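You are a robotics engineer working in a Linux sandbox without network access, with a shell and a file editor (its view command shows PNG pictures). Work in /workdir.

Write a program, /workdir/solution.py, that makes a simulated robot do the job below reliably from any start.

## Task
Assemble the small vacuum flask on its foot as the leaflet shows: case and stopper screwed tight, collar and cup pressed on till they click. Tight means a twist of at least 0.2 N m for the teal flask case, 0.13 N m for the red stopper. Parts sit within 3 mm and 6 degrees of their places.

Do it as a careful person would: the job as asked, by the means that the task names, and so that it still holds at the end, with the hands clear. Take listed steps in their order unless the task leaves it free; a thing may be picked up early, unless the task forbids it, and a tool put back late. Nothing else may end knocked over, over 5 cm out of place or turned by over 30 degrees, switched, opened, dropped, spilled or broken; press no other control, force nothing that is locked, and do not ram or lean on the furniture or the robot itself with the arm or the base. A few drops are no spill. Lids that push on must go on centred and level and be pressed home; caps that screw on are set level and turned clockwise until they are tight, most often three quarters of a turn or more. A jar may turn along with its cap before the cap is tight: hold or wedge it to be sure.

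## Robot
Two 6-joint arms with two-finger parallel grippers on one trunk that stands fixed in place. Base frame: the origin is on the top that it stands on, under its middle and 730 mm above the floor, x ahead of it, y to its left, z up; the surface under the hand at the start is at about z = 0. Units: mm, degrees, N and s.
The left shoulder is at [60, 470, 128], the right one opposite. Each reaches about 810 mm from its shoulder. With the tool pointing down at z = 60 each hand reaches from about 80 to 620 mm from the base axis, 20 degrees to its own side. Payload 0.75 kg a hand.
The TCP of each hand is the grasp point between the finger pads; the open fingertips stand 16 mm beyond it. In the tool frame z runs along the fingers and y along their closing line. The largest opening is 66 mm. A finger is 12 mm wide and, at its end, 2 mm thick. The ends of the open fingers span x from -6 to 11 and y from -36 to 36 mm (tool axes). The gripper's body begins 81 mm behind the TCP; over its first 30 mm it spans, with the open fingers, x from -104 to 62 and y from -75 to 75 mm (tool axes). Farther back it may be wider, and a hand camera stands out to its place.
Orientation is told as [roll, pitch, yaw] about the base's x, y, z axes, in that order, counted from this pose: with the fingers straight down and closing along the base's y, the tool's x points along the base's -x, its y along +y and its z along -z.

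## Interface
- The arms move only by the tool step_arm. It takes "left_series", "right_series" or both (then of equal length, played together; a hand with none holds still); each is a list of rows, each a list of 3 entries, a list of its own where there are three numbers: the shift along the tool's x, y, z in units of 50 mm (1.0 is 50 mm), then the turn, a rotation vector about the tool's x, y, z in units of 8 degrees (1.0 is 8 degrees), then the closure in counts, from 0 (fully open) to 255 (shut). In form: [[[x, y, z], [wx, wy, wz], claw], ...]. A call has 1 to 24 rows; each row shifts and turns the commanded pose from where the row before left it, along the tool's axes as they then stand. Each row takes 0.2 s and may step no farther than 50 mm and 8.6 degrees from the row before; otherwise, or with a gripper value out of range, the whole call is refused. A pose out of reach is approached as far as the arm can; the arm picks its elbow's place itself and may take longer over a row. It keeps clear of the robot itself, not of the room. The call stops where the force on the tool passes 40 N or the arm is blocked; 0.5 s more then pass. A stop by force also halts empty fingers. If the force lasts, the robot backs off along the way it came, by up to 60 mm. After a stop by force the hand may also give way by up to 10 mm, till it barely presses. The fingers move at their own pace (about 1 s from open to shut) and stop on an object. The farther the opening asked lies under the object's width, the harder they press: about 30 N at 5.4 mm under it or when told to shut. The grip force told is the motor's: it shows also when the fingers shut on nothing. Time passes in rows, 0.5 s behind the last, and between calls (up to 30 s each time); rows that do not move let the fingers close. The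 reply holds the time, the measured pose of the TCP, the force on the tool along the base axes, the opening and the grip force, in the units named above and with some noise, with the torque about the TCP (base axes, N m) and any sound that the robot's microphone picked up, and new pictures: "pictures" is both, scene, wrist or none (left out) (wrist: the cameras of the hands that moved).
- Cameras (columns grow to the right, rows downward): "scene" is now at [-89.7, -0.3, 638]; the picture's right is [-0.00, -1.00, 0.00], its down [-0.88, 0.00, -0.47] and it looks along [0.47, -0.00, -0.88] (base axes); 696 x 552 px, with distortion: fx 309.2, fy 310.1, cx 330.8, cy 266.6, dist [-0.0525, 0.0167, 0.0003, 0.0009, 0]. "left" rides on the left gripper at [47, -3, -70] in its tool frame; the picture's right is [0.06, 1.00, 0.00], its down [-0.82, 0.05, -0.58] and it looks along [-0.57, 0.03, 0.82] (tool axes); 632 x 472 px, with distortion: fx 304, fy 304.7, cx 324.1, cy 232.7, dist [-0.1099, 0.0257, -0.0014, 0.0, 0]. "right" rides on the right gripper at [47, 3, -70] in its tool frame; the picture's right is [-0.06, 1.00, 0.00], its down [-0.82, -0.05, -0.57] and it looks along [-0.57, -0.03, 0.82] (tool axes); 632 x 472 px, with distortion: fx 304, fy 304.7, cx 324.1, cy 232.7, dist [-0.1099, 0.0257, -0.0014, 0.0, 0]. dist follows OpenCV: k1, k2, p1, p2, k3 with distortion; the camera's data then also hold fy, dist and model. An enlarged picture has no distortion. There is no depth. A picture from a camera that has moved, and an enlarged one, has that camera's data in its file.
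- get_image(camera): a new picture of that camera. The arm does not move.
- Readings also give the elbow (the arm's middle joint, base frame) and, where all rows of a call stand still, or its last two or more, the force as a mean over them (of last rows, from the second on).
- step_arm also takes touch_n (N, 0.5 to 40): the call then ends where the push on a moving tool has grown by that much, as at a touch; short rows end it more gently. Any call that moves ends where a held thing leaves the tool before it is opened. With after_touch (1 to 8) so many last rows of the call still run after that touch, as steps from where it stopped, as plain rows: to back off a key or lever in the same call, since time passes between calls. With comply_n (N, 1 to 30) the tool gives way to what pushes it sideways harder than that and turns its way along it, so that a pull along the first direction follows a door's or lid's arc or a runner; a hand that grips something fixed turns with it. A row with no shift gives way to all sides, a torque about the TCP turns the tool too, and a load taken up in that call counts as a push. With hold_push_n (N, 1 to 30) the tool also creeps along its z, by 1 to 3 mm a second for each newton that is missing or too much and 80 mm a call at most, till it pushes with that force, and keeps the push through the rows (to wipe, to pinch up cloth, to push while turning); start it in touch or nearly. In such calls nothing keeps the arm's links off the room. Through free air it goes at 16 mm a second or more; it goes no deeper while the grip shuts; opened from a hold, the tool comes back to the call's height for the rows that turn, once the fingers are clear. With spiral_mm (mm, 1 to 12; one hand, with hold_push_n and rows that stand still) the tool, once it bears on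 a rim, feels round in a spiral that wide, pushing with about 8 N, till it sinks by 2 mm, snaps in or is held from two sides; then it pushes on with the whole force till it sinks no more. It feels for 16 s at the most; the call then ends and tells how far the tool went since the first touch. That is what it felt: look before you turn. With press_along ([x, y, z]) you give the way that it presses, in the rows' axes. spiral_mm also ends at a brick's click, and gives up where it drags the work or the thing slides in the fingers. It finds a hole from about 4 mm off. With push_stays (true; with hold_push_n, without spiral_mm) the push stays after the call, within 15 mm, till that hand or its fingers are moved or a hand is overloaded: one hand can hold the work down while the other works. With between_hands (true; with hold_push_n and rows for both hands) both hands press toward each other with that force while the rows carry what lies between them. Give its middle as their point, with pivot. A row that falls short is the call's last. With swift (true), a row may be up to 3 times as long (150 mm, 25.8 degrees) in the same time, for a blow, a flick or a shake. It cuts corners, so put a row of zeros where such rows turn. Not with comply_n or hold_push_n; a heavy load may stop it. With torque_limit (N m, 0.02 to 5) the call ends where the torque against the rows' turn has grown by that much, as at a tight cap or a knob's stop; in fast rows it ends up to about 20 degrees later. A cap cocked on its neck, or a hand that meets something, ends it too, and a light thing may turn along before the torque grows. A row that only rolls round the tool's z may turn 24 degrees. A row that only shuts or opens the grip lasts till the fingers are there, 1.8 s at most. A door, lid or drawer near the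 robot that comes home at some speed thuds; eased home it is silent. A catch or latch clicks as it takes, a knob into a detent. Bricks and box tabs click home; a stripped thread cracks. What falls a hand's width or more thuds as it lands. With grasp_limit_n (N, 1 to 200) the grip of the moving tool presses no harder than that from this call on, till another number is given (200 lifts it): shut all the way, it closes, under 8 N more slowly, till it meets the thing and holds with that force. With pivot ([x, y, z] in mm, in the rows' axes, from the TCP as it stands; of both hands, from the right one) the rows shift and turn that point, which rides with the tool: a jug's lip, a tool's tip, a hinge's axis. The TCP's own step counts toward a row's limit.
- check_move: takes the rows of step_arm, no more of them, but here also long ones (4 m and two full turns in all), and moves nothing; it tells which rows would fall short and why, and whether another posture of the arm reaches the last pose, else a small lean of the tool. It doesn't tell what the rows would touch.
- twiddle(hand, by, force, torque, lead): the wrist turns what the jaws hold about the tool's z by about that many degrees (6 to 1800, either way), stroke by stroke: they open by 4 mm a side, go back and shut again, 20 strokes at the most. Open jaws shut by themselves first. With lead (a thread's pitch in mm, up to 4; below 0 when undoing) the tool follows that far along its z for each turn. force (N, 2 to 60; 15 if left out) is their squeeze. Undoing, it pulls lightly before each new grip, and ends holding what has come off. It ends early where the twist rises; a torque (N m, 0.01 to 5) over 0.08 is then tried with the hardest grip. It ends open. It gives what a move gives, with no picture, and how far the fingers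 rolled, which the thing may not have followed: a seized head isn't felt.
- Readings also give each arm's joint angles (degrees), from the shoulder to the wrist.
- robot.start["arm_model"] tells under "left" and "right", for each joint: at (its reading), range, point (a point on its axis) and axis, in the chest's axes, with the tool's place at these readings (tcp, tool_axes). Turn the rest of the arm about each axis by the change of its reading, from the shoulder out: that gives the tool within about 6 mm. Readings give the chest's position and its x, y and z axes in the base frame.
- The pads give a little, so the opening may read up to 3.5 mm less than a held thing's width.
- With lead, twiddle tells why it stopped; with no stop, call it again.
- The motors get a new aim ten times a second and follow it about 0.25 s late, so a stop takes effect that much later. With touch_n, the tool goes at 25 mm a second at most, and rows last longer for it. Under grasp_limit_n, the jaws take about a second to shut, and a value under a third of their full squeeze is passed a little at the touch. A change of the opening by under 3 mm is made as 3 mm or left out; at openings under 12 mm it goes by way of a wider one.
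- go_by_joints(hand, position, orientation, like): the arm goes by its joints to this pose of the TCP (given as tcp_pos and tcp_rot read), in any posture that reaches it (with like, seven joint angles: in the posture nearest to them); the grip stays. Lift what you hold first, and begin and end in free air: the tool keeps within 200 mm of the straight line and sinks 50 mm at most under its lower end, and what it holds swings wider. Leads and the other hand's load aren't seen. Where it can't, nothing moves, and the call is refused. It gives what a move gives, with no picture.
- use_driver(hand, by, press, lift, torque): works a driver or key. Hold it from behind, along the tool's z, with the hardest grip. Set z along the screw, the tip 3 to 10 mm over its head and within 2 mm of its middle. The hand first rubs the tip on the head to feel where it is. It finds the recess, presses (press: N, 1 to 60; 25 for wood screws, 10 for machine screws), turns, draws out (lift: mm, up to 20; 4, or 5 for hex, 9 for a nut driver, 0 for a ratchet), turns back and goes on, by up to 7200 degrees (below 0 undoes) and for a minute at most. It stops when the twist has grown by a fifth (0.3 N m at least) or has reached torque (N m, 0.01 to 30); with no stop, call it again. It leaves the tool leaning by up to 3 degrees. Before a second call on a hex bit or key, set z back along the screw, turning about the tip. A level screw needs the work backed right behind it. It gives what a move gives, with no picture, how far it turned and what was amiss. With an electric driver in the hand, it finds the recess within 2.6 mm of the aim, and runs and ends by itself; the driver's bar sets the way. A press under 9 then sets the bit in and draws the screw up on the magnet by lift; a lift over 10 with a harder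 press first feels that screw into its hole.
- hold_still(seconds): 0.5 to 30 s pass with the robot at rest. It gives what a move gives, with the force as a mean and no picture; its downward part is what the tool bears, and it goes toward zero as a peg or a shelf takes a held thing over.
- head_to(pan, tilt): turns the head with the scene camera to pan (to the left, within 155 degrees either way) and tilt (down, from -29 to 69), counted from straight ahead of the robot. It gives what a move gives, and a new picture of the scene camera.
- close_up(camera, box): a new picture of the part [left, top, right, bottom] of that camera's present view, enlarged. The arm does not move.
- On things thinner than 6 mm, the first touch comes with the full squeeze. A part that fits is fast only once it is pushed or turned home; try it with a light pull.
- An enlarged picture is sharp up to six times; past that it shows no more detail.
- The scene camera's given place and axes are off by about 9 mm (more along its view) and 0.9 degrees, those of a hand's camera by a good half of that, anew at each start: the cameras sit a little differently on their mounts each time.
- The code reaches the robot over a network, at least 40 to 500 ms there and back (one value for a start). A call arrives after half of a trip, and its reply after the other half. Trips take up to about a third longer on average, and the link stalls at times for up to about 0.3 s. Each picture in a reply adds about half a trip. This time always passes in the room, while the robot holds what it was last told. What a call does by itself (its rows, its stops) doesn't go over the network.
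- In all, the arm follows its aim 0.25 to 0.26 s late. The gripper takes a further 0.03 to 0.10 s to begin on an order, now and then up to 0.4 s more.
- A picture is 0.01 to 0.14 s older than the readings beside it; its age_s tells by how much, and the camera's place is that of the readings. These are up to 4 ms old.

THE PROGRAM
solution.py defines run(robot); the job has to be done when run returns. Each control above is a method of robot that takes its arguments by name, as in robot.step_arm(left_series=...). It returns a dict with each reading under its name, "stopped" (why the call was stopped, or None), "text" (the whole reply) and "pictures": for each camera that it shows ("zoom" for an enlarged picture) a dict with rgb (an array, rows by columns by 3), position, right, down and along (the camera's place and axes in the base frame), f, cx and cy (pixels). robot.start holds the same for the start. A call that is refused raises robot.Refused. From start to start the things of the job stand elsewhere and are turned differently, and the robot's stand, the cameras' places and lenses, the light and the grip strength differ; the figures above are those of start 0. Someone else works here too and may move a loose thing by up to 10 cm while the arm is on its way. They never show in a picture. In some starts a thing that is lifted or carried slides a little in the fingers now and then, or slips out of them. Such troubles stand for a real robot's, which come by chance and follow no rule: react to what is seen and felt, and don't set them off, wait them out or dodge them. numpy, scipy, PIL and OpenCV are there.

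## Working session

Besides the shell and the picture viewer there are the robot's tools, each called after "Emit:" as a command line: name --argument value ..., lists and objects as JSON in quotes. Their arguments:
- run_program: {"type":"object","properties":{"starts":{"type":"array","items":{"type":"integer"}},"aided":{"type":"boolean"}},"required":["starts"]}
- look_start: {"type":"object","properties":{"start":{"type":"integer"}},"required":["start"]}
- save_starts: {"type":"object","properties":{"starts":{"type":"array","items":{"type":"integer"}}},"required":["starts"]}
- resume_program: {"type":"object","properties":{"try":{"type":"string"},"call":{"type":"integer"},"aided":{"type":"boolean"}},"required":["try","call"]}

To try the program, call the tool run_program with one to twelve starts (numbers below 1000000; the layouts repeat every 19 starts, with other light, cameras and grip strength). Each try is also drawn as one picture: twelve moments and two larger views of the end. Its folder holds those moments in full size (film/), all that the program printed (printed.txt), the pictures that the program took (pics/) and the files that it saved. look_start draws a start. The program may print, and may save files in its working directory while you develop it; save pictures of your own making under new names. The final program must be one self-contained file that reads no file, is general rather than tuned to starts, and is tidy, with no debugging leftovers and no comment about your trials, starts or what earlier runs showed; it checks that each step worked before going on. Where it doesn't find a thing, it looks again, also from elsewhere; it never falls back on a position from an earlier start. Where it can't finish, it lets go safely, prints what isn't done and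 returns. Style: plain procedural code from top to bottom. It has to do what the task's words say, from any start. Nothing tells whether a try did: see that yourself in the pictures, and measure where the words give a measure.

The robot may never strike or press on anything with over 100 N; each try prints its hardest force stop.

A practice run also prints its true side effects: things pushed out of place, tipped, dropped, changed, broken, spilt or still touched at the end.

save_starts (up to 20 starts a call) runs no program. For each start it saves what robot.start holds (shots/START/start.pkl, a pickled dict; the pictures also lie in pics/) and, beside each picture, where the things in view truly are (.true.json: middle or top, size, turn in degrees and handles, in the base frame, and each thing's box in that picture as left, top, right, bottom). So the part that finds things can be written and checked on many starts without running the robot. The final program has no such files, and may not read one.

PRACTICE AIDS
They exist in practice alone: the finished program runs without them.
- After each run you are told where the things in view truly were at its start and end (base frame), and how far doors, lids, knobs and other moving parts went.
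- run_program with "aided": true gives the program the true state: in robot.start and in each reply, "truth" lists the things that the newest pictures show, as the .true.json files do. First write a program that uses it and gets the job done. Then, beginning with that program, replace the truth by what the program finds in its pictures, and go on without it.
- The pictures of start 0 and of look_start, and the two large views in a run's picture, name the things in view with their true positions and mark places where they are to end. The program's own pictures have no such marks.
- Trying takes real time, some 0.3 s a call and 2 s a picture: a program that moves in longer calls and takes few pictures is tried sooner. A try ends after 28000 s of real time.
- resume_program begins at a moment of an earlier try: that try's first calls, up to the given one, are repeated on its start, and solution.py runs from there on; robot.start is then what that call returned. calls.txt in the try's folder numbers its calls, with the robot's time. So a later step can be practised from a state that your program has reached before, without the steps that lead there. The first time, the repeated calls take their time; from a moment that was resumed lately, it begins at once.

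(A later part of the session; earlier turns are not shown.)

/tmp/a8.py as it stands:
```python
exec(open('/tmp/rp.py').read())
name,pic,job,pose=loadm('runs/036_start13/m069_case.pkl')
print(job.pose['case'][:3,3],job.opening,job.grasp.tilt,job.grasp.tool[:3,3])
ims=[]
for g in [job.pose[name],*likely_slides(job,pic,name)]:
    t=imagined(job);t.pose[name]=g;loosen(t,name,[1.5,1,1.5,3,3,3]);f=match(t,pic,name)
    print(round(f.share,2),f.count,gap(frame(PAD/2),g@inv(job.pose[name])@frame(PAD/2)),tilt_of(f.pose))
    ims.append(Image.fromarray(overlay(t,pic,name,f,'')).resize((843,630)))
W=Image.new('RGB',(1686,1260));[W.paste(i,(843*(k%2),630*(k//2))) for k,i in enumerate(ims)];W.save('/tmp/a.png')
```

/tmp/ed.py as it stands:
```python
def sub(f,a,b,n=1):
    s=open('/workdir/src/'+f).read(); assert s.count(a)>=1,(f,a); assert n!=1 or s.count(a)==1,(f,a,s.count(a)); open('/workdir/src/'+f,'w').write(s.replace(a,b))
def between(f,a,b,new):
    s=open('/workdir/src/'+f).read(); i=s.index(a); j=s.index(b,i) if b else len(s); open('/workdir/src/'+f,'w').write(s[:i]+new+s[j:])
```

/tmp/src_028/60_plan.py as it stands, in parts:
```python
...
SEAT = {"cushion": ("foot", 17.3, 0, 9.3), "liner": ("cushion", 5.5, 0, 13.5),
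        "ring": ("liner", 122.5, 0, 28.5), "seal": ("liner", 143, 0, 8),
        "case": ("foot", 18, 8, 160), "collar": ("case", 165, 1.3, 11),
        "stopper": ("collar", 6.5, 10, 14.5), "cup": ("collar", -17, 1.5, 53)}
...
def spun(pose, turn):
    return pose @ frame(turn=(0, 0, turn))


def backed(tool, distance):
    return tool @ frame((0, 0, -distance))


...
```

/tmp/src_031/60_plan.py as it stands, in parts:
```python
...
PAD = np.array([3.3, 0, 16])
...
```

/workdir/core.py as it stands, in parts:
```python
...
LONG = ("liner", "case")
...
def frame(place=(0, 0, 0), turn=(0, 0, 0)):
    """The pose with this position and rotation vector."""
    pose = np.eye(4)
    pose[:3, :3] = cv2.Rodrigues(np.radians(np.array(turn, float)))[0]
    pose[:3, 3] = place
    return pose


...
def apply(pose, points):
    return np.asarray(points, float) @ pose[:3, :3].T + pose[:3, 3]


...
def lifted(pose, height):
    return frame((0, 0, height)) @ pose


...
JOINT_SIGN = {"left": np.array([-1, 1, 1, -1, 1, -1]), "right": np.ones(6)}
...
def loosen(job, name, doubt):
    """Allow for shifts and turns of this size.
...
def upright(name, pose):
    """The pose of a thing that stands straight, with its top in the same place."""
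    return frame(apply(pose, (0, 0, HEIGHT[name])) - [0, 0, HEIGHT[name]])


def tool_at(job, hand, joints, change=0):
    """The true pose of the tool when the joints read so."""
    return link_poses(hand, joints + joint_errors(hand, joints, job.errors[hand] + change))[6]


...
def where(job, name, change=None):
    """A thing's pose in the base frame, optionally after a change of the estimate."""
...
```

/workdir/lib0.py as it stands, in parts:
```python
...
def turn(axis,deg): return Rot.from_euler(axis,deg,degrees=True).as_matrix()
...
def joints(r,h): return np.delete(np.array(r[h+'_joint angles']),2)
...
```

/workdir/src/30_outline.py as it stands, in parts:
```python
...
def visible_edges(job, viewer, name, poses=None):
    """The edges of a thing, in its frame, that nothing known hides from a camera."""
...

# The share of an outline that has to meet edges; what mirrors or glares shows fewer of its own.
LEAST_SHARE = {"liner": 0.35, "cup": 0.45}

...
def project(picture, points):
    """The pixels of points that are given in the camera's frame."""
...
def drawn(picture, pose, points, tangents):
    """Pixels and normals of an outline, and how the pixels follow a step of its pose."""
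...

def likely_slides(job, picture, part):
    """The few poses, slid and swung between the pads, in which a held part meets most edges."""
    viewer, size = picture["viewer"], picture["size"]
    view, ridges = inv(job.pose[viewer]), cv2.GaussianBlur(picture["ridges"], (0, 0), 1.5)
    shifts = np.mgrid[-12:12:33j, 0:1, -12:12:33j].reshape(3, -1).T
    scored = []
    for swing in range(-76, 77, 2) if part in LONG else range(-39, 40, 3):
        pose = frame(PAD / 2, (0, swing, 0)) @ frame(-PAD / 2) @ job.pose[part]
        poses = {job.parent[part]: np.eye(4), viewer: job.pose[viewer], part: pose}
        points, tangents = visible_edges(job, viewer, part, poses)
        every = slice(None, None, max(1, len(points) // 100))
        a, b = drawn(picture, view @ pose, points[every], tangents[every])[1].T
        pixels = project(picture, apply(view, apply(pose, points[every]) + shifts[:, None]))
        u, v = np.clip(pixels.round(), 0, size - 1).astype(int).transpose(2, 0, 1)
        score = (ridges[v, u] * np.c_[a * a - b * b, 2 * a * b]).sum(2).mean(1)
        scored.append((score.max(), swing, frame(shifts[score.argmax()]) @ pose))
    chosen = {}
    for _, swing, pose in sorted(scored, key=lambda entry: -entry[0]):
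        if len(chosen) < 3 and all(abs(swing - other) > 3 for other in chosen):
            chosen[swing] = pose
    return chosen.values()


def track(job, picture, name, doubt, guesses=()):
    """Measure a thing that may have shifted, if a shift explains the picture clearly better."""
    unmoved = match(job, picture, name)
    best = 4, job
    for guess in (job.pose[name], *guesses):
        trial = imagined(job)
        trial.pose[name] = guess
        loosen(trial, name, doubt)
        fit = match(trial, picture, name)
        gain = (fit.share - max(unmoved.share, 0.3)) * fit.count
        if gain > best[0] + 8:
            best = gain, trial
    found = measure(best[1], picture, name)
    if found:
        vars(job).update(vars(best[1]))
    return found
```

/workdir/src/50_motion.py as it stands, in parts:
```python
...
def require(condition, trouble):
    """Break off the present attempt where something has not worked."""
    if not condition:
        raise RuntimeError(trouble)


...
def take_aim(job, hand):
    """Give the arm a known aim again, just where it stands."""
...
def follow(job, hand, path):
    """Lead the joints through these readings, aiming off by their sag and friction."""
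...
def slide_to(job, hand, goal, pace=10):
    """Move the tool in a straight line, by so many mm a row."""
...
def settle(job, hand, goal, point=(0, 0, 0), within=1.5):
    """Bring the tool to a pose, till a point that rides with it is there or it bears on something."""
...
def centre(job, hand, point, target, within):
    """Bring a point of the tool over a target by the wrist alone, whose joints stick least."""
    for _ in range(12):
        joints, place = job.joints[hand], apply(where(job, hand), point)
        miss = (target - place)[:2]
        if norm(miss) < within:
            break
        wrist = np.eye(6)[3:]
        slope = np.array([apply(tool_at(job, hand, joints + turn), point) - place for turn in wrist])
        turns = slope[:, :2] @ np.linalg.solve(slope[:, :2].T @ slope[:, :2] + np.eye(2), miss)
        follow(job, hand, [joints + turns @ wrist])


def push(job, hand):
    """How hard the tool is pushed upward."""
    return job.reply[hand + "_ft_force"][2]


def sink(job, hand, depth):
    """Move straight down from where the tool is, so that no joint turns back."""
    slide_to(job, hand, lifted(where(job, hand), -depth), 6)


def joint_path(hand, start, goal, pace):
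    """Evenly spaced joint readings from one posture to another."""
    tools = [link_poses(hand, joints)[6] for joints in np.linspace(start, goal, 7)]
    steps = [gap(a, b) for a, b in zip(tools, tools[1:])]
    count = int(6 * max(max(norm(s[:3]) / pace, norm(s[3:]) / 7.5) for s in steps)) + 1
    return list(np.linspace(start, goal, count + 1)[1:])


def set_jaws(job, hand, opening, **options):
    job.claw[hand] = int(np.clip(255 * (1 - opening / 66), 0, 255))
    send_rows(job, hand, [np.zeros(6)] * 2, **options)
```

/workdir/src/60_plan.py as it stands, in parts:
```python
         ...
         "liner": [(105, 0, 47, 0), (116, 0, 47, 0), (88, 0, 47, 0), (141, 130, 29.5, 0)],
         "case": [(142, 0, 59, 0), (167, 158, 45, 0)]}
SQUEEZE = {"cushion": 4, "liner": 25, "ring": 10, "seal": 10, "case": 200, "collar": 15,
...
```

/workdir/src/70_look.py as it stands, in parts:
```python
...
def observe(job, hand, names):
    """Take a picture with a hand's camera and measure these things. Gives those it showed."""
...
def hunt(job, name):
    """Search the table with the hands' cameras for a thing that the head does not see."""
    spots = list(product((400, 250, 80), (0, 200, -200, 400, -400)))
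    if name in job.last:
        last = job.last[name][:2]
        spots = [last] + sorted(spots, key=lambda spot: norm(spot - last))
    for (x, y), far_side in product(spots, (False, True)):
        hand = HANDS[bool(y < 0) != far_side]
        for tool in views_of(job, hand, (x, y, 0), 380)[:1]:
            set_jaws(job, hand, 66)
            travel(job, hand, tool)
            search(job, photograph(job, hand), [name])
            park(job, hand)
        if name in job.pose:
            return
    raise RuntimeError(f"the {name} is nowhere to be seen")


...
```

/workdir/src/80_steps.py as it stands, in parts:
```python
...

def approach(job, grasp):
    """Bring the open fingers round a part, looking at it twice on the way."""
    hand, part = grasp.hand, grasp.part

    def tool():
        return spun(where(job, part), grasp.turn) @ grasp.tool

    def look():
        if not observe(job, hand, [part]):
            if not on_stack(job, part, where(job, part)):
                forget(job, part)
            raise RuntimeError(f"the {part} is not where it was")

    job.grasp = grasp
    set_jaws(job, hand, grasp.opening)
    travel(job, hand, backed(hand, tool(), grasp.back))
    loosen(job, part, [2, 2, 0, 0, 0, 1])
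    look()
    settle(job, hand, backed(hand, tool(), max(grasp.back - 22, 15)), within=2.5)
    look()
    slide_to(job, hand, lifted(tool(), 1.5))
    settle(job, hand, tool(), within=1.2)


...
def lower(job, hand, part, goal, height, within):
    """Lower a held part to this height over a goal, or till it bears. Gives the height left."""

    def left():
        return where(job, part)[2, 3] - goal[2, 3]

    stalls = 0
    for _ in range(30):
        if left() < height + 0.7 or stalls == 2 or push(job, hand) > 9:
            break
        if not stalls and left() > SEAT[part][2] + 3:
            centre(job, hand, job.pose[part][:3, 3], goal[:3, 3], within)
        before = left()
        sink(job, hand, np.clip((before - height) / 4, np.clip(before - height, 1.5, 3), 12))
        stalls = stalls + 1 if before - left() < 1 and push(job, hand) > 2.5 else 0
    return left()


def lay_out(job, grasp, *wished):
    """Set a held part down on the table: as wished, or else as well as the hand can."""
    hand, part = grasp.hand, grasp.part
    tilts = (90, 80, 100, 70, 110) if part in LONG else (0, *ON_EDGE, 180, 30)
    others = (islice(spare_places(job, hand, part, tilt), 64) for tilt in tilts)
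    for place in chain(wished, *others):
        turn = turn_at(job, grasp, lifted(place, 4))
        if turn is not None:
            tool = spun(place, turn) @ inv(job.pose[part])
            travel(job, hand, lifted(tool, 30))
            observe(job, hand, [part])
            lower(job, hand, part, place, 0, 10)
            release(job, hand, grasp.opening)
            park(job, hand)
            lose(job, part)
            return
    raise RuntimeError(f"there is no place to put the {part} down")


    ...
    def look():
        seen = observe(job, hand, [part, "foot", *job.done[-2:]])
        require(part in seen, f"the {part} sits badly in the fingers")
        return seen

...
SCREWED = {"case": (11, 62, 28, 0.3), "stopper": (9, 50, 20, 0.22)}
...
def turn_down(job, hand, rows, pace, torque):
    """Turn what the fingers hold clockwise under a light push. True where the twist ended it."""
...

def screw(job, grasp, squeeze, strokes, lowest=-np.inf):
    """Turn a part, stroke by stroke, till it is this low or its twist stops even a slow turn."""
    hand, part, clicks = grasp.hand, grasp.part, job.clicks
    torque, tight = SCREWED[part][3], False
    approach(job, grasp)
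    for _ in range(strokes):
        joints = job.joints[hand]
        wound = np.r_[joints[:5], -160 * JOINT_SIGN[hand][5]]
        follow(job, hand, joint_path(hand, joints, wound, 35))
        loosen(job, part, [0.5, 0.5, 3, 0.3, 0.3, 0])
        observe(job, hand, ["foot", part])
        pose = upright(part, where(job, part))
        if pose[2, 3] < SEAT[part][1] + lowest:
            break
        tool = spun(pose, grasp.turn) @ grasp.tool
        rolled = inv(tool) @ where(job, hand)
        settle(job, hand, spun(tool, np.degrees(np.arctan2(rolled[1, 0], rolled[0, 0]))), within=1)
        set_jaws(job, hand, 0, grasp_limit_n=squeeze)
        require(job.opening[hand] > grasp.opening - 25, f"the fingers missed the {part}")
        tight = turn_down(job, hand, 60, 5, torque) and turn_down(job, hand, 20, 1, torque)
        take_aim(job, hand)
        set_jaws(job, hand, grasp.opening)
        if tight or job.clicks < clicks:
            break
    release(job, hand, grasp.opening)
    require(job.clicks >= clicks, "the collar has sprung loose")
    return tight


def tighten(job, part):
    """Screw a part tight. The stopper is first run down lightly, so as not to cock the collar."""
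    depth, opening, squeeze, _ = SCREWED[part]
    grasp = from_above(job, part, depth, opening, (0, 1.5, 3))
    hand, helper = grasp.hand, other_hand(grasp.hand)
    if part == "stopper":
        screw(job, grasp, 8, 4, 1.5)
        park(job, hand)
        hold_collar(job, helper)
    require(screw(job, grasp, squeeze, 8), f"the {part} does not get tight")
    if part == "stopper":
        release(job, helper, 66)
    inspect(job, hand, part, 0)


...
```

View /tmp/a.png

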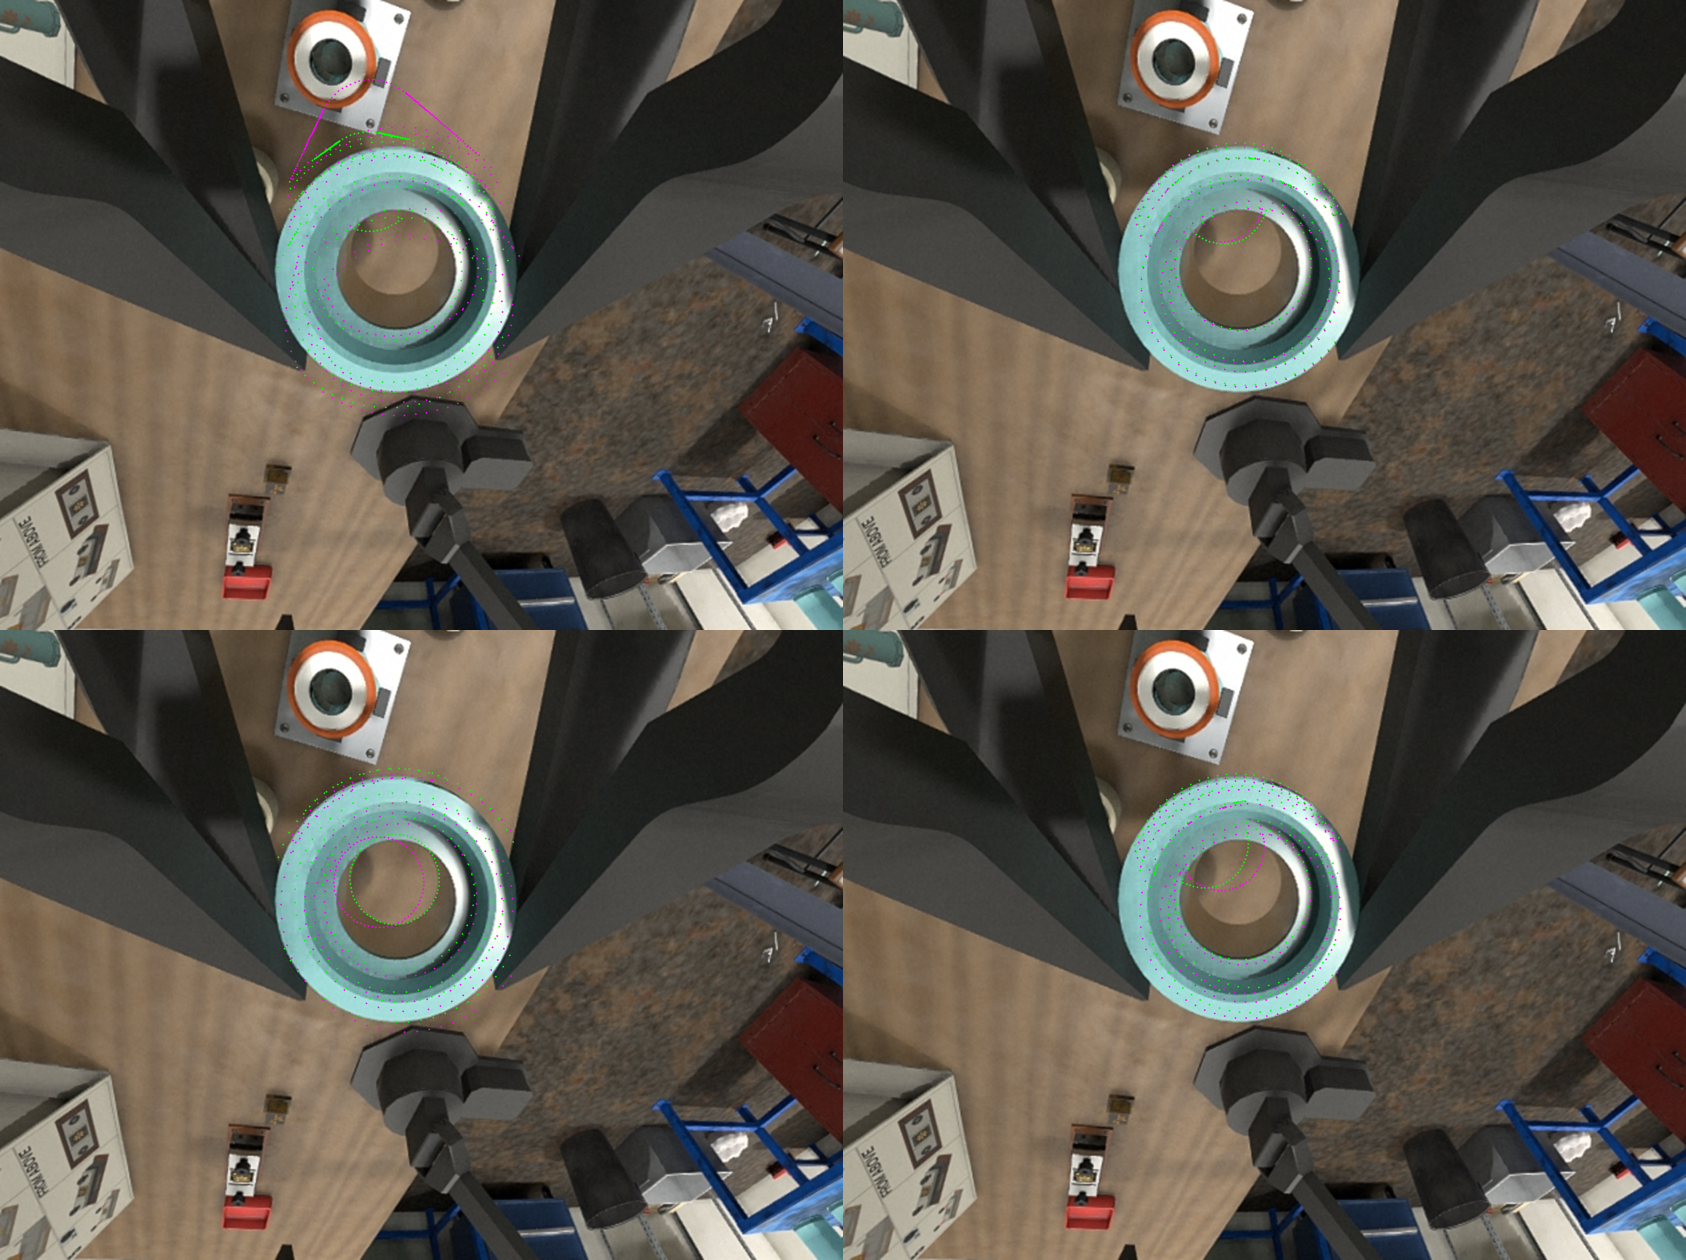

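```bash
cd /workdir; python3 - <<'E'
exec(open('/tmp/ed.py').read())
between('30_outline.py','def likely_slides(','def track(','''def likely_slides(job, picture, part):
    """The few poses, slid and swung between the pads, in which a held part meets most edges."""
    viewer, size = picture["viewer"], picture["size"]
    view, ridges = inv(job.pose[viewer]), cv2.GaussianBlur(picture["ridges"], (0, 0), 1.5)
    shifts = np.mgrid[-12:12:33j, 0:1, -12:12:33j].reshape(3, -1).T

    def best_shift(swing, skew):
        sideways = np.cross(job.pose[part][:3, 2], (0, 1, 0))
        pose = frame(PAD / 2, (0, swing, 0)) @ frame(turn=skew * sideways)
        pose = pose @ frame(-PAD / 2) @ job.pose[part]
        poses = {job.parent[part]: np.eye(4), viewer: job.pose[viewer], part: pose}
        points, tangents = visible_edges(job, viewer, part, poses)
        every = slice(None, None, max(1, len(points) // 100))
        a, b = drawn(picture, view @ pose, points[every], tangents[every])[1].T
        pixels = project(picture, apply(view, apply(pose, points[every]) + shifts[:, None]))
        u, v = np.clip(pixels.round(), 0, size - 1).astype(int).transpose(2, 0, 1)
        score = (ridges[v, u] * np.c_[a * a - b * b, 2 * a * b]).sum(2).mean(1)
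        return score.max(), frame(shifts[score.argmax()]) @ pose

    swings, chosen = range(-76, 77, 2) if part in LONG else range(-39, 40, 3), []
    for swing in sorted(swings, key=lambda swing: -best_shift(swing, 0)[0]):
        if len(chosen) < 3 and all(abs(swing - other) > 3 for other in chosen):
            chosen.append(swing)
    return [max((best_shift(swing, skew) for skew in np.arange(-6, 7, 1.5)),
                key=lambda entry: entry[0])[1] for swing in chosen]


''')
sub('30_outline.py','''LEAST_SHARE = {"liner": 0.35, "cup": 0.45}''','''LEAST_SHARE = {"liner": 0.35, "stopper": 0.38, "cup": 0.45}''')
sub('30_outline.py','''; what mirrors or glares shows fewer of its own.''','''; what mirrors, glares or is dark shows fewer.''')
sub('60_plan.py','(167, 158, 45, 0)','(171, 161.5, 45, 0)')
sub('50_motion.py','''        if norm(miss) < within:
            break
        wrist = np.eye(6)[3:]
        slope = np.array([apply(tool_at(job, hand, joints + turn), point) - place for turn in wrist])
        turns = slope[:, :2] @ np.linalg.solve(slope[:, :2].T @ slope[:, :2] + np.eye(2), miss)
        follow(job, hand, [joints + turns @ wrist])
''','''        wrist = np.eye(6)[3:]
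        slope = [apply(tool_at(job, hand, joints + turn), point) - place for turn in wrist]
        slope = np.array(slope)[:, :2]
        turns = slope @ np.linalg.solve(slope.T @ slope + np.eye(2), miss)
        if norm(turns @ slope) < 0.92 * within:
            break
        follow(job, hand, [joints + turns @ wrist])
''')
sub('50_motion.py','''def joint_path(''','''def descend(job, hand, point, target, within, guided=-np.inf):
    """Lower a point of the tool onto a target, or till it bears.

    It is kept over the target down to the height from which something else guides it.
    """

    def height():
        return apply(where(job, hand), point)[2]

    stalls = 0
    for _ in range(30):
        if height() < target[2] + 0.7 or stalls == 2 or push(job, hand) > 9:
            break
        if not stalls and height() > guided:
            centre(job, hand, point, target, within)
        before, left = height(), height() - target[2]
        sink(job, hand, np.clip(left / 4, np.clip(left, 1.5, 3), 12))
        stalls = stalls + 1 if before - height() < 1 and push(job, hand) > 2.5 else 0


def close_in(job, hand, tool):
    """Bring the open fingers exactly to a pose. The last way is downward, so no joint sticks."""
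    settle(job, hand, lifted(tool, 4.5), PAD, 2.5)
    descend(job, hand, PAD, apply(tool, PAD), 1.2)
    centre(job, hand, PAD, apply(tool, PAD), 1)


def joint_path(''')
between('80_steps.py','''    def left():
        return where(job, part)''','def lay_out(','''    descend(job, hand, job.pose[part][:3, 3], lifted(goal, height)[:3, 3], within,
            goal[2, 3] + SEAT[part][2] + 3)
    return where(job, part)[2, 3] - goal[2, 3]


''')
sub('80_steps.py','''Gives the height left."""

    descend''','''Gives the height left."""
    descend''')
sub('80_steps.py','''    slide_to(job, hand, lifted(tool(), 1.5))
    settle(job, hand, tool(), within=1.2)
''','''    close_in(job, hand, tool())
''')
between('80_steps.py','def screw(','def tighten(','''def screw(job, grasp, squeeze, strokes, lowest=-np.inf):
    """Turn a part, stroke by stroke, till it is this low or its twist stops even a slow turn."""
    hand, part, clicks = grasp.hand, grasp.part, job.clicks
    torque, tight = SCREWED[part][3], False

    def tool():
        return spun(upright(part, where(job, part)), grasp.turn) @ grasp.tool

    hover(job, grasp)
    for _ in range(strokes):
        wound = np.r_[job.joints[hand][:5], -160 * JOINT_SIGN[hand][5]]
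        follow(job, hand, joint_path(hand, job.joints[hand], wound, 35))
        loosen(job, part, [0.5, 0.5, 3, 0.3, 0.3, 0])
        require(part in observe(job, hand, ["foot", part]), f"the {part} is not where it was")
        if upright(part, where(job, part))[2, 3] < SEAT[part][1] + lowest:
            break
        rolled = inv(tool()) @ where(job, hand)
        close_in(job, hand, spun(tool(), np.degrees(np.arctan2(rolled[1, 0], rolled[0, 0]))))
        set_jaws(job, hand, 0, grasp_limit_n=squeeze)
        require(job.opening[hand] > grasp.opening - 25, f"the fingers missed the {part}")
        tight = turn_down(job, hand, 60, 5, torque) and turn_down(job, hand, 20, 1, torque)
        take_aim(job, hand)
        set_jaws(job, hand, grasp.opening)
        # The fingers creep down as they turn, and must be clear before the wrist unwinds.
        slide_to(job, hand, lifted(where(job, hand), (tool() - where(job, hand))[2, 3] + 15))
        if tight or job.clicks < clicks:
            break
    slide_to(job, hand, backed(hand, where(job, hand), 30))
    require(job.clicks >= clicks, "the collar has sprung loose")
    return tight


''')
sub('80_steps.py','''def approach(job, grasp):
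    """Bring the open fingers round a part, looking at it twice on the way."""
    hand, part = grasp.hand, grasp.part

    def tool():
        return spun(where(job, part), grasp.turn) @ grasp.tool
''','''def tool_for(job, grasp):
    return spun(where(job, grasp.part), grasp.turn) @ grasp.tool


def hover(job, grasp):
    """Bring the open fingers up to a part, looking at it twice on the way."""
    hand, part = grasp.hand, grasp.part
''')
sub('80_steps.py','''backed(hand, tool(), grasp.back))''','''backed(hand, tool_for(job, grasp), grasp.back))''')
sub('80_steps.py','''    settle(job, hand, backed(hand, tool(), max(grasp.back - 22, 15)), within=2.5)
    look()
    close_in(job, hand, tool())
''','''    settle(job, hand, backed(hand, tool_for(job, grasp), grasp.back - 22), within=2.5)
    look()


def approach(job, grasp):
    """Bring the open fingers round a part."""
    hover(job, grasp)
    close_in(job, grasp.hand, tool_for(job, grasp))
''')
sub('80_steps.py','screw(job, grasp, 8, 4, 1.5)','screw(job, grasp, 11, 4, 1.5)')
sub('70_look.py','''    raise RuntimeError(f"the {name} is nowhere to be seen")''','''    job.failed += [None] * 5
    raise RuntimeError(f"the {name} is nowhere to be seen")''')
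E
./build.sh devtools.py; python3 /tmp/a8.py; sed -n '/^def lower/,/^def lay_out/p' src/80_steps.py
```

```text
[-154.04    9.17   59.7 ] {'left': 26.8, 'right': 41.9} -70 [  4.35   0.   165.07]
0.24 432 [ 0. -0.  0.  0. -0.  0.] 8.743201818757347
0.25 332 [-11.25  -0.     9.    -1.32  12.    -2.69] 13.00256580175834
0.56 295 [-3.75  0.   -2.25  1.6  23.99  2.55] 23.857940243695257
0.28 307 [-9.75  0.    5.25 -0.71 16.   -1.32] 15.81604928107885
def lower(job, hand, part, goal, height, within):
    """Lower a held part to this height over a goal, or till it bears. Gives the height left."""
    descend(job, hand, job.pose[part][:3, 3], lifted(goal, height)[:3, 3], within,
            goal[2, 3] + SEAT[part][2] + 3)
    return where(job, part)[2, 3] - goal[2, 3]


def lay_out(job, grasp, *wished):
```

Emit:
run_program --starts '[15,17,11,13]' --aided true

```text
start 15: the program ran to its end; ended at 964 s after 599 calls; force stops 0; side effects: none; picture: runs/037_start15/film.png
truly, at the start (base frame, mm): black liner cushion middle [342.0, 315.0, 10.0], turned 42.0 degrees; silvered glass liner middle [159.0, -27.0, 24.0], turned -139.0 degrees; orange shoulder ring middle [475.0, 181.0, 7.0], turned 105.0 degrees; white mouth seal middle [435.0, 32.0, 6.0], turned 125.0 degrees; teal flask case middle [413.0, -186.0, 24.0], turned 28.0 degrees; cream pouring collar middle [297.0, -305.0, 11.0], turned -61.0 degrees; red stopper middle [195.0, -139.0, 15.0], turned -94.0 degrees; cream cup middle [292.0, -164.0, 29.0], turned 118.0 degrees; flask foot middle [300.0, 30.0, 16.0], turned -90.0 degrees; flask leaflet middle [620.0, 46.0, 133.0], turned -90.0 degrees
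truly, at the end (base frame, mm): teal flask case middle [307.0, 39.0, 105.0], turned -130.0 degrees; cream cup middle [300.0, 30.0, 194.0], turned 136.0 degrees; burnt flower die middle [270.0, 640.0, 16.0], turned -90.0 degrees; silver foil guide middle [310.0, 820.0, 40.0], turned -90.0 degrees; new flower die middle [310.0, 820.0, 32.0], turned -90.0 degrees; black die frame middle [310.0, 820.0, 29.0], turned -90.0 degrees
#599 The flask is assembled.

start 17: the program ran to its end; ended at 1072 s after 669 calls; force stops 0; side effects: none; picture: runs/037_start17/film.png
truly, at the start (base frame, mm): black liner cushion middle [416.0, 137.0, 10.0], turned -169.0 degrees; silvered glass liner middle [168.0, 223.0, 24.0], turned -179.0 degrees; orange shoulder ring middle [150.0, 71.0, 7.0], turned 149.0 degrees; white mouth seal middle [336.0, 35.0, 6.0], turned -4.0 degrees; teal flask case middle [370.0, -107.0, 24.0], turned -15.0 degrees; cream pouring collar middle [284.0, -294.0, 11.0], turned 155.0 degrees; red stopper middle [233.0, -200.0, 15.0], turned 87.0 degrees; cream cup middle [131.0, -52.0, 29.0], turned -11.0 degrees; flask foot middle [250.0, -20.0, 16.0], turned -90.0 degrees; flask leaflet middle [573.0, -22.0, 133.0], turned -89.0 degrees
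truly, at the end (base frame, mm): teal flask case middle [256.0, -10.0, 105.0], turned -119.0 degrees; cream pouring collar middle [250.0, -20.0, 193.0], turned 149.0 degrees; red stopper middle [250.0, -20.0, 203.0], turned 76.0 degrees; cream cup middle [250.0, -20.0, 194.0], turned -7.0 degrees; burnt flower die middle [220.0, 590.0, 16.0], turned -90.0 degrees; black die frame middle [260.0, 770.0, 29.0], turned -90.0 degrees
#59 Trouble: the cushion slipped out of the fingers.
#160 Trouble: the ring is not where it was.
#182 Trouble: the ring slipped out of the fingers.
#669 The flask is assembled.

start 11: the program ran to its end; ended at 991 s after 696 calls; force stops 0; side effects: none; picture: runs/037_start11/film.png
truly, at the start (base frame, mm): black liner cushion middle [438.0, 194.0, 10.0], turned -3.0 degrees; silvered glass liner middle [301.0, 190.0, 24.0], turned -32.0 degrees; orange shoulder ring middle [190.0, 195.0, 7.0], turned 155.0 degrees; white mouth seal middle [411.0, -57.0, 6.0], turned -137.0 degrees; teal flask case middle [391.0, -193.0, 24.0], turned -180.0 degrees; cream pouring collar middle [428.0, 66.0, 11.0], turned 49.0 degrees; red stopper middle [261.0, -100.0, 15.0], turned -53.0 degrees; cream cup middle [139.0, 42.0, 29.0], turned -112.0 degrees; flask foot middle [300.0, 30.0, 16.0], turned -90.0 degrees; flask leaflet middle [624.0, 30.0, 133.0], turned -90.0 degrees
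truly, at the end (base frame, mm): black liner cushion middle [438.0, 194.0, 10.0], turned -3.0 degrees; silvered glass liner middle [301.0, 190.0, 24.0], turned -32.0 degrees; orange shoulder ring middle [190.0, 195.0, 7.0], turned 155.0 degrees; white mouth seal middle [411.0, -57.0, 6.0], turned -137.0 degrees; teal flask case middle [391.0, -193.0, 24.0], turned -180.0 degrees; cream pouring collar middle [428.0, 66.0, 11.0], turned 49.0 degrees; red stopper middle [261.0, -100.0, 15.0], turned -53.0 degrees; cream cup middle [139.0, 42.0, 29.0], turned -112.0 degrees
#26 Trouble: the left arm was stopped: stopped in row 23 (left hand): the arm was blocked; the commanded pose is now the measured one.
#28 Trouble: the left arm was stopped: stopped in row 12 (left hand): the arm was blocked; the commanded pose is now the measured one.
#53 Trouble: the left camera did not make out the plate.
#83 Trouble: the left camera did not make out the plate.
#113 Trouble: the left camera did not make out the plate.
#122 Trouble: the left arm was stopped: stopped in row 9 (left hand): the arm was blocked; the commanded pose is now the measured one.
#124 Trouble: the left arm was stopped: stopped in row 22 (left hand): the arm was blocked; the commanded pose is now the measured one.
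#149 Trouble: the left camera did not make out the plate.
#179 Trouble: the left camera did not make out the plate.
#644 Trouble: the fingers missed the cushion.
#654 Trouble: the cushion is not where it was.
#664 Trouble: the cushion is not where it was.
#674 Trouble: the cushion is not where it was.
#684 Trouble: the cushion is not where it was.
#694 Trouble: the cushion is not where it was.
#696 Not done: cushion, liner, ring, seal, case, collar, stopper, cup.

start 13: the program ran to its end; ended at 1128 s after 652 calls; force stops 0; side effects: none; picture: runs/037_start13/film.png
truly, at the start (base frame, mm): black liner cushion middle [201.0, 39.0, 10.0], turned -145.0 degrees; silvered glass liner middle [240.0, 175.0, 24.0], turned 40.0 degrees; orange shoulder ring middle [442.0, 157.0, 7.0], turned 101.0 degrees; white mouth seal middle [251.0, 305.0, 6.0], turned -87.0 degrees; teal flask case middle [391.0, -18.0, 25.0], turned -19.0 degrees; cream pouring collar middle [229.0, -116.0, 11.0], turned 6.0 degrees; red stopper middle [331.0, -137.0, 15.0], turned -84.0 degrees; cream cup middle [298.0, -249.0, 29.0], turned -23.0 degrees; flask foot middle [300.0, -20.0, 16.0], turned -90.0 degrees; flask leaflet middle [607.0, -92.0, 133.0], turned -95.0 degrees
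truly, at the end (base frame, mm): teal flask case middle [308.0, -11.0, 105.0], turned -134.0 degrees; cream pouring collar middle [300.0, -20.0, 193.0], turned -104.0 degrees; red stopper middle [300.0, -20.0, 203.0], turned -143.0 degrees; cream cup middle [300.0, -20.0, 194.0], turned -7.0 degrees; burnt flower die middle [270.0, 590.0, 16.0], turned -90.0 degrees; silver foil guide middle [310.0, 770.0, 40.0], turned -90.0 degrees; new flower die middle [310.0, 770.0, 32.0], turned -90.0 degrees; black die frame middle [310.0, 770.0, 29.0], turned -90.0 degrees
#573 Trouble: the cup slipped out of the fingers.
#652 The flask is assembled.
```

```bash
cd /workdir; ls; ls runs | tail -8; wc -l src/*.py; ls runs/037_start11 | head -50
```

```text
__pycache__
build.sh
core.py
dev
devtools.py
fing.py
lib0.py
meas.py
mkstate.py
mont.py
pics
plate.py
runs
shots
solution.py
src
start0
sysid.py
sysid2.py
036_start15
036_start16
036_start17
036_start18
037_start11
037_start13
037_start15
037_start17
  215 src/10_geometry.py
  189 src/20_estimate.py
  311 src/30_outline.py
  212 src/40_find.py
  175 src/50_motion.py
  319 src/60_plan.py
  188 src/70_look.py
  334 src/80_steps.py
 1943 total
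calls.txt
dev.txt
film
film.png
m001_left.jpg
m001_left.pkl
m002_right.jpg
m002_right.pkl
m003_foot.jpg
m003_foot.pkl
m004_foot.jpg
m004_foot.pkl
m005_foot.jpg
m005_foot.pkl
m006_foot.jpg
m006_foot.pkl
m007_foot.jpg
m007_foot.pkl
m008_foot.jpg
m008_foot.pkl
m015_foot.jpg
m015_foot.pkl
m021_foot.jpg
m021_foot.pkl
m027_foot.jpg
m027_foot.pkl
m034_foot.jpg
m034_foot.pkl
m040_foot.jpg
m040_foot.pkl
m042_foot.jpg
m042_foot.pkl
m043_foot.jpg
m043_foot.pkl
m044_foot.jpg
m044_foot.pkl
m045_foot.jpg
m045_foot.pkl
m046_foot.jpg
m046_foot.pkl
m047_foot.jpg
m047_foot.pkl
m048_foot.jpg
m048_foot.pkl
m049_foot.jpg
m049_foot.pkl
m050_foot.jpg
m050_foot.pkl
m051_foot.jpg
m051_foot.pkl
```

```bash
cd /workdir; head -c 9000 runs/037_start11/dev.txt
```

```text
    001@0 left  left share 1.00 n 148 surprise 1.6 step [ 5.15 -3.53 -0.47  0.29  0.09  0.53] sd [4.56 4.58 4.53] 
    002@0 right right share 1.00 n 148 surprise 1.6 step [ 4.23  1.19 -3.29  0.01 -0.25 -0.57] sd [4.56 4.59 4.53] 
  #1 1.4s head_to r {'pan': 0, 'tilt': 63} at [ 336.3 -114.5  214.6] F [-0.8, -1.5, -1.2] open 65.9 grip 0.1  
  #2 2.4s go_by_joints l {} at [364.5 208.4 215.8] F [-0.8, 0.4, -0.9] open 65.9 grip 0.0  
  #3 5.3s step_arm l {'left_series': 11} at [251.9 466.7 280.5] F [2.1, -0.7, 2.1] open 65.9 grip 0.1  
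  #4 6.2s go_by_joints r {} at [ 336.7 -114.9  215.8] F [-0.8, -2.4, -1.8] open 65.9 grip 0.0  
  #5 9.8s step_arm r {'right_series': 14} at [ 249.8 -470.2  277.8] F [1.8, 1.3, 0.9] open 65.9 grip 0.0  
> survey
< survey None cpu 3.1
> calibrate left
  #10 17.1s step_arm l {'left_series': 12} at [230.1 160.4 209.6] F [0.3, -0.5, 1.5] open 65.9 grip 0.0  
    003@11 left  foot share 0.78 n 483 surprise 1.7 step [-5.96 -7.79 -2.4   1.05 -2.63 -4.56] sd [30.26 25.52 27.46] est-true [  2.45 -10.01  -5.12] tilt 2.8/0
  #12 21.8s step_arm l {'left_series': 14} at [348.   43.2 124. ] F [-4.1, 5.3, -1.4] open 65.9 grip 0.1  
    004@13 left  foot share 0.83 n 394 surprise 1.7 step [ 3.67  2.59 -7.69 -1.12 -0.19  0.43] sd [3.69 3.52 7.26] est-true [ 12.23   0.16 -10.4 ] tilt 1.1/0
  #14 28.5s step_arm l {'left_series': 24} at [319.2  31.9 120.8] F [3.6, -4.9, 0.0] open 65.9 grip 0.1  
  #15 31.4s step_arm l {'left_series': 11} at [310.7  26.9 130.8] F [2.8, -5.1, 1.0] open 65.9 grip 0.0  
    005@16 left  foot share 0.78 n 409 surprise 0.8 step [-0.39  0.4   0.21  0.35  0.06  0.11] sd [1.6  1.69 1.26] est-true [ 3.68  3.48 -2.5 ] tilt 0.3/0
  #17 38.0s step_arm l {'left_series': 24} at [313.4  56.7 115.5] F [3.3, -4.0, -0.6] open 65.9 grip 0.0  
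  #18 41.7s step_arm l {'left_series': 15} at [325.   68.9 122.2] F [4.1, -3.5, 0.3] open 65.9 grip 0.1  
    006@19 left  foot share 0.77 n 402 surprise 1.6 step [ 1.35 -0.89  1.18 -0.39 -0.01  0.08] sd [1.12 1.12 1.03] est-true [ 4.98  1.09 -1.52] tilt 0.4/0
  #20 48.3s step_arm l {'left_series': 24} at [362.7  30.5 119.2] F [-3.8, 5.0, -1.7] open 65.9 grip 0.0  
  #21 50.8s step_arm l {'left_series': 9} at [369.1  33.4 112.4] F [-2.7, 3.3, -0.3] open 65.9 grip 0.1  
    007@22 left  foot share 0.79 n 434 surprise 0.9 step [ 0.55  0.27 -0.58  0.14 -0.22 -0.04] sd [0.98 1.12 1.01] est-true [ 3.72  3.42 -3.28] tilt 0.3/0
  #23 57.8s step_arm l {'left_series': 24} at [302.9  -8.2  98. ] F [-1.4, 1.2, -0.3] open 65.9 grip 0.1  
  #24 60.6s step_arm l {'left_series': 10} at [271.5 -24.1 112.3] F [0.0, 0.4, 0.1] open 65.9 grip 0.1  
    008@25 left  foot share 0.73 n 467 surprise 1.9 step [-0.31  0.94 -1.83  0.24  0.38 -0.05] sd [1.07 0.95 0.96] est-true [ 3.54  4.62 -4.54] tilt 0.4/0
  #26 67.5s step_arm l {'left_series': 23} at [509.5 416.7 384.5] F [-2.2, 1.4, -2.2] open 65.9 grip 0.0 stopped in row 23 (left hand): the arm was blocked; the commanded pose is now the measured one stops so far: 1 | stopped in row 23 (left hand): the arm was blocked; the commanded pose is now the measured one
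!! Trouble: the left arm was stopped: stopped in row 23 (left hand): the arm was blocked; the commanded pose is now the measured one.
  #27 68.8s go_by_joints l {} at [508.9 417.3 387.2] F [2.2, 0.0, 3.4] open 65.9 grip 0.0  stops so far: 1
  #28 72.4s step_arm l {'left_series': 12} at [510.7 418.3 383.1] F [-2.0, 1.5, -4.2] open 65.9 grip 0.1 stopped in row 12 (left hand): the arm was blocked; the commanded pose is now the measured one stops so far: 2 | stopped in row 12 (left hand): the arm was blocked; the commanded pose is now the measured one
!! Trouble: the left arm was stopped: stopped in row 12 (left hand): the arm was blocked; the commanded pose is now the measured one.
  #29 73.6s go_by_joints l {} at [507.7 418.3 388.8] F [-1.6, -0.1, -1.0] open 65.9 grip 0.0  stops so far: 2
  #30 74.5s step_arm l {'left_series': 12} at [508.2 418.4 387.3] F [-0.6, 0.4, -0.7] open 65.9 grip 0.0  left hand out of reach, approached as far as the arm can: row 1 (row 1: joint 3, 5 at its end (1 is at the shoulder); short by 21.0 mm and 0.0 degrees) | stops so far: 2
> survey
< survey None cpu 0.3
> calibrate left
  #35 76.9s step_arm l {'left_series': 17} at [513.8 418.6 378.7] F [-1.0, 0.1, -3.3] open 65.9 grip 0.1  left hand out of reach, approached as far as the arm can: row 1 (row 1: the arm is stretched; short by 30.0 mm and 2.0 degrees) | stops so far: 2
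  #37 78.9s step_arm l {'left_series': 24} at [514.3 418.6 378.4] F [-0.4, 0.2, -1.6] open 65.9 grip 0.0  left hand out of reach, approached as far as the arm can: row 1 (row 1: the arm is stretched; short by 28.0 mm and 2.0 degrees) | stops so far: 2
  #38 79.8s step_arm l {'left_series': 10} at [514.7 419.1 378.5] F [0.4, -0.6, -1.4] open 65.9 grip 0.1  left hand out of reach, approached as far as the arm can: row 1 (row 1: the arm is stretched; short by 17.0 mm and 6.0 degrees) | stops so far: 2
  #40 86.4s step_arm l {'left_series': 24} at [360.5 183.8 383.7] F [2.9, -3.3, 2.7] open 65.9 grip 0.1  stops so far: 2
  #41 90.5s step_arm l {'left_series': 17} at [506.  419.6 389.3] F [-4.7, -0.4, -3.6] open 65.9 grip 0.1  stops so far: 2
  #43 97.1s step_arm l {'left_series': 24} at [370.5 190.  390.8] F [2.2, -3.3, 3.5] open 65.9 grip 0.1  stops so far: 2
  #44 101.3s step_arm l {'left_series': 17} at [505.3 419.3 392.1] F [-3.3, 0.5, -1.6] open 65.9 grip 0.1  stops so far: 2
  #46 108.3s step_arm l {'left_series': 24} at [363.7 187.8 390.4] F [1.6, -2.6, 2.6] open 65.9 grip 0.2  stops so far: 2
  #47 112.4s step_arm l {'left_series': 17} at [505.6 420.6 389.7] F [-3.7, 0.1, -3.4] open 65.9 grip 0.0  stops so far: 2
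  #49 119.0s step_arm l {'left_series': 24} at [368.8 189.  390.9] F [3.1, -2.8, 3.6] open 65.9 grip 0.0  stops so far: 2
  #50 123.1s step_arm l {'left_series': 17} at [504.2 420.9 389.7] F [-3.3, 1.0, -3.7] open 65.9 grip 0.1  stops so far: 2
  #52 127.8s step_arm l {'left_series': 24} at [432.6 176.5 448.1] F [-2.3, 1.7, -2.7] open 65.9 grip 0.1  left hand out of reach, approached as far as the arm can: row 15 (row 15: the arm is stretched; short by 10.0 mm and 4.0 degrees) | stops so far: 2
  #53 128.7s step_arm l {'left_series': 7} at [432.5 174.4 448.7] F [-2.2, 0.8, -2.0] open 65.9 grip 0.1  left hand out of reach, approached as far as the arm can: row 1 (row 1: the arm is stretched; short by 15.0 mm and 4.0 degrees) | stops so far: 2
!! Trouble: the left camera did not make out the plate.
  #54 130.6s step_arm l {'left_series': 21} at [380.2 307.2 494.2] F [-1.9, -0.7, -1.2] open 65.9 grip 0.2  left hand out of reach, approached as far as the arm can: row 6 (row 6: joint 5 at its end (1 is at the shoulder); short by 18.0 mm and 5.0 degrees) | stops so far: 2
> survey
< survey None cpu 0.4
> calibrate left
  #59 133.0s step_arm l {'left_series': 24} at [375.6 314.1 494. ] F [1.1, 0.4, -0.8] open 65.9 grip 0.1  left hand out of reach, approached as far as the arm can: row 1 (row 1: joint 5 at its end (1 is at the shoulder); short by 20.0 mm and 5.0 degrees) | stops so far: 2
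  #60 133.9s step_arm l {'left_series': 7} at [380.1 313.2 494.2] F [-0.6, 0.6, -0.7] open 65.9 grip 0.1  left hand out of reach, approached as far as the arm can: row 1 (row 1: joint 5 at its end (1 is at the shoulder); short by 9.0 mm and 3.0 degrees) | stops so far: 2
    015@61 left  foot share 0.80 n 469 surprise 0.2 step [-8.59 -0.66 -2.89  0.19  0.68 -0.61] sd [42.15 25.72 21.29] 
  #62 136.4s step_arm l {'left_series': 24} at [353.2 316.8 494.9] F [3.0, -1.3, 4.8] open 65.9 grip 0.0  left hand out of reach, approached as far as the arm can: row 2 (row 2: joint 6 at its end (1 is at the shoulder); short by 10.0 mm and 3.0 degrees) | stops so far: 2
  #63 138.9s step_arm l {'left_series': 24} at [400.6 325.6 482.1] F [-1.2, 1.3, -0.9] open 65.9 grip 0.1  left hand out of reach, approached as far as the arm can: row 8 (row 8: joint 5 at its end (1 is at the shoulder); short by 9.0 mm and 6.0 degrees) | stops so far: 2
  #64 141.4s step_arm l {'left_series': 9} at [430.7 426.7 462.4] F [-3.4, 0.6, -3.1] open 65.9 grip 0.2  stops so far: 2
  #66 144.5s step_arm l {'left_series': 24} at [427.3 334.4 472.3] F [-1.9, 0.3, -2.7] open 65.9 grip 0.1  left hand out of reach, approached as far as the arm can: row 6 (row 6: the arm is stretched; short by 15.0 mm and 5.0 degrees) | stops so far: 2
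  #67 145.8s step_arm l {'left_series': 24} at [432.4 335.2 470.7] F [-1.4, 0.4, -1.2] open 65.9 grip 0.0  left hand out of reach, approached as far as the arm can: row 3 (row 3: the arm is stretched; short by 7.0 mm and 3.0 degrees) | stops so far: 2
  #68 146.9s step_arm l {'left_series': 2} at [430.2 364.8 453.6] F [4.0, -3.1, 5.1] open 65.9 grip 0.0  stops so far: 2
  #70 149.7s step_arm l {'left_series': 24} at [437.2 334.1 464.1] F [2.6, -0.3, 2.1] open 65.9 grip 0.2  left hand out of reach, approached as far as the arm can: row 3 (row 3: the arm is stretch
```

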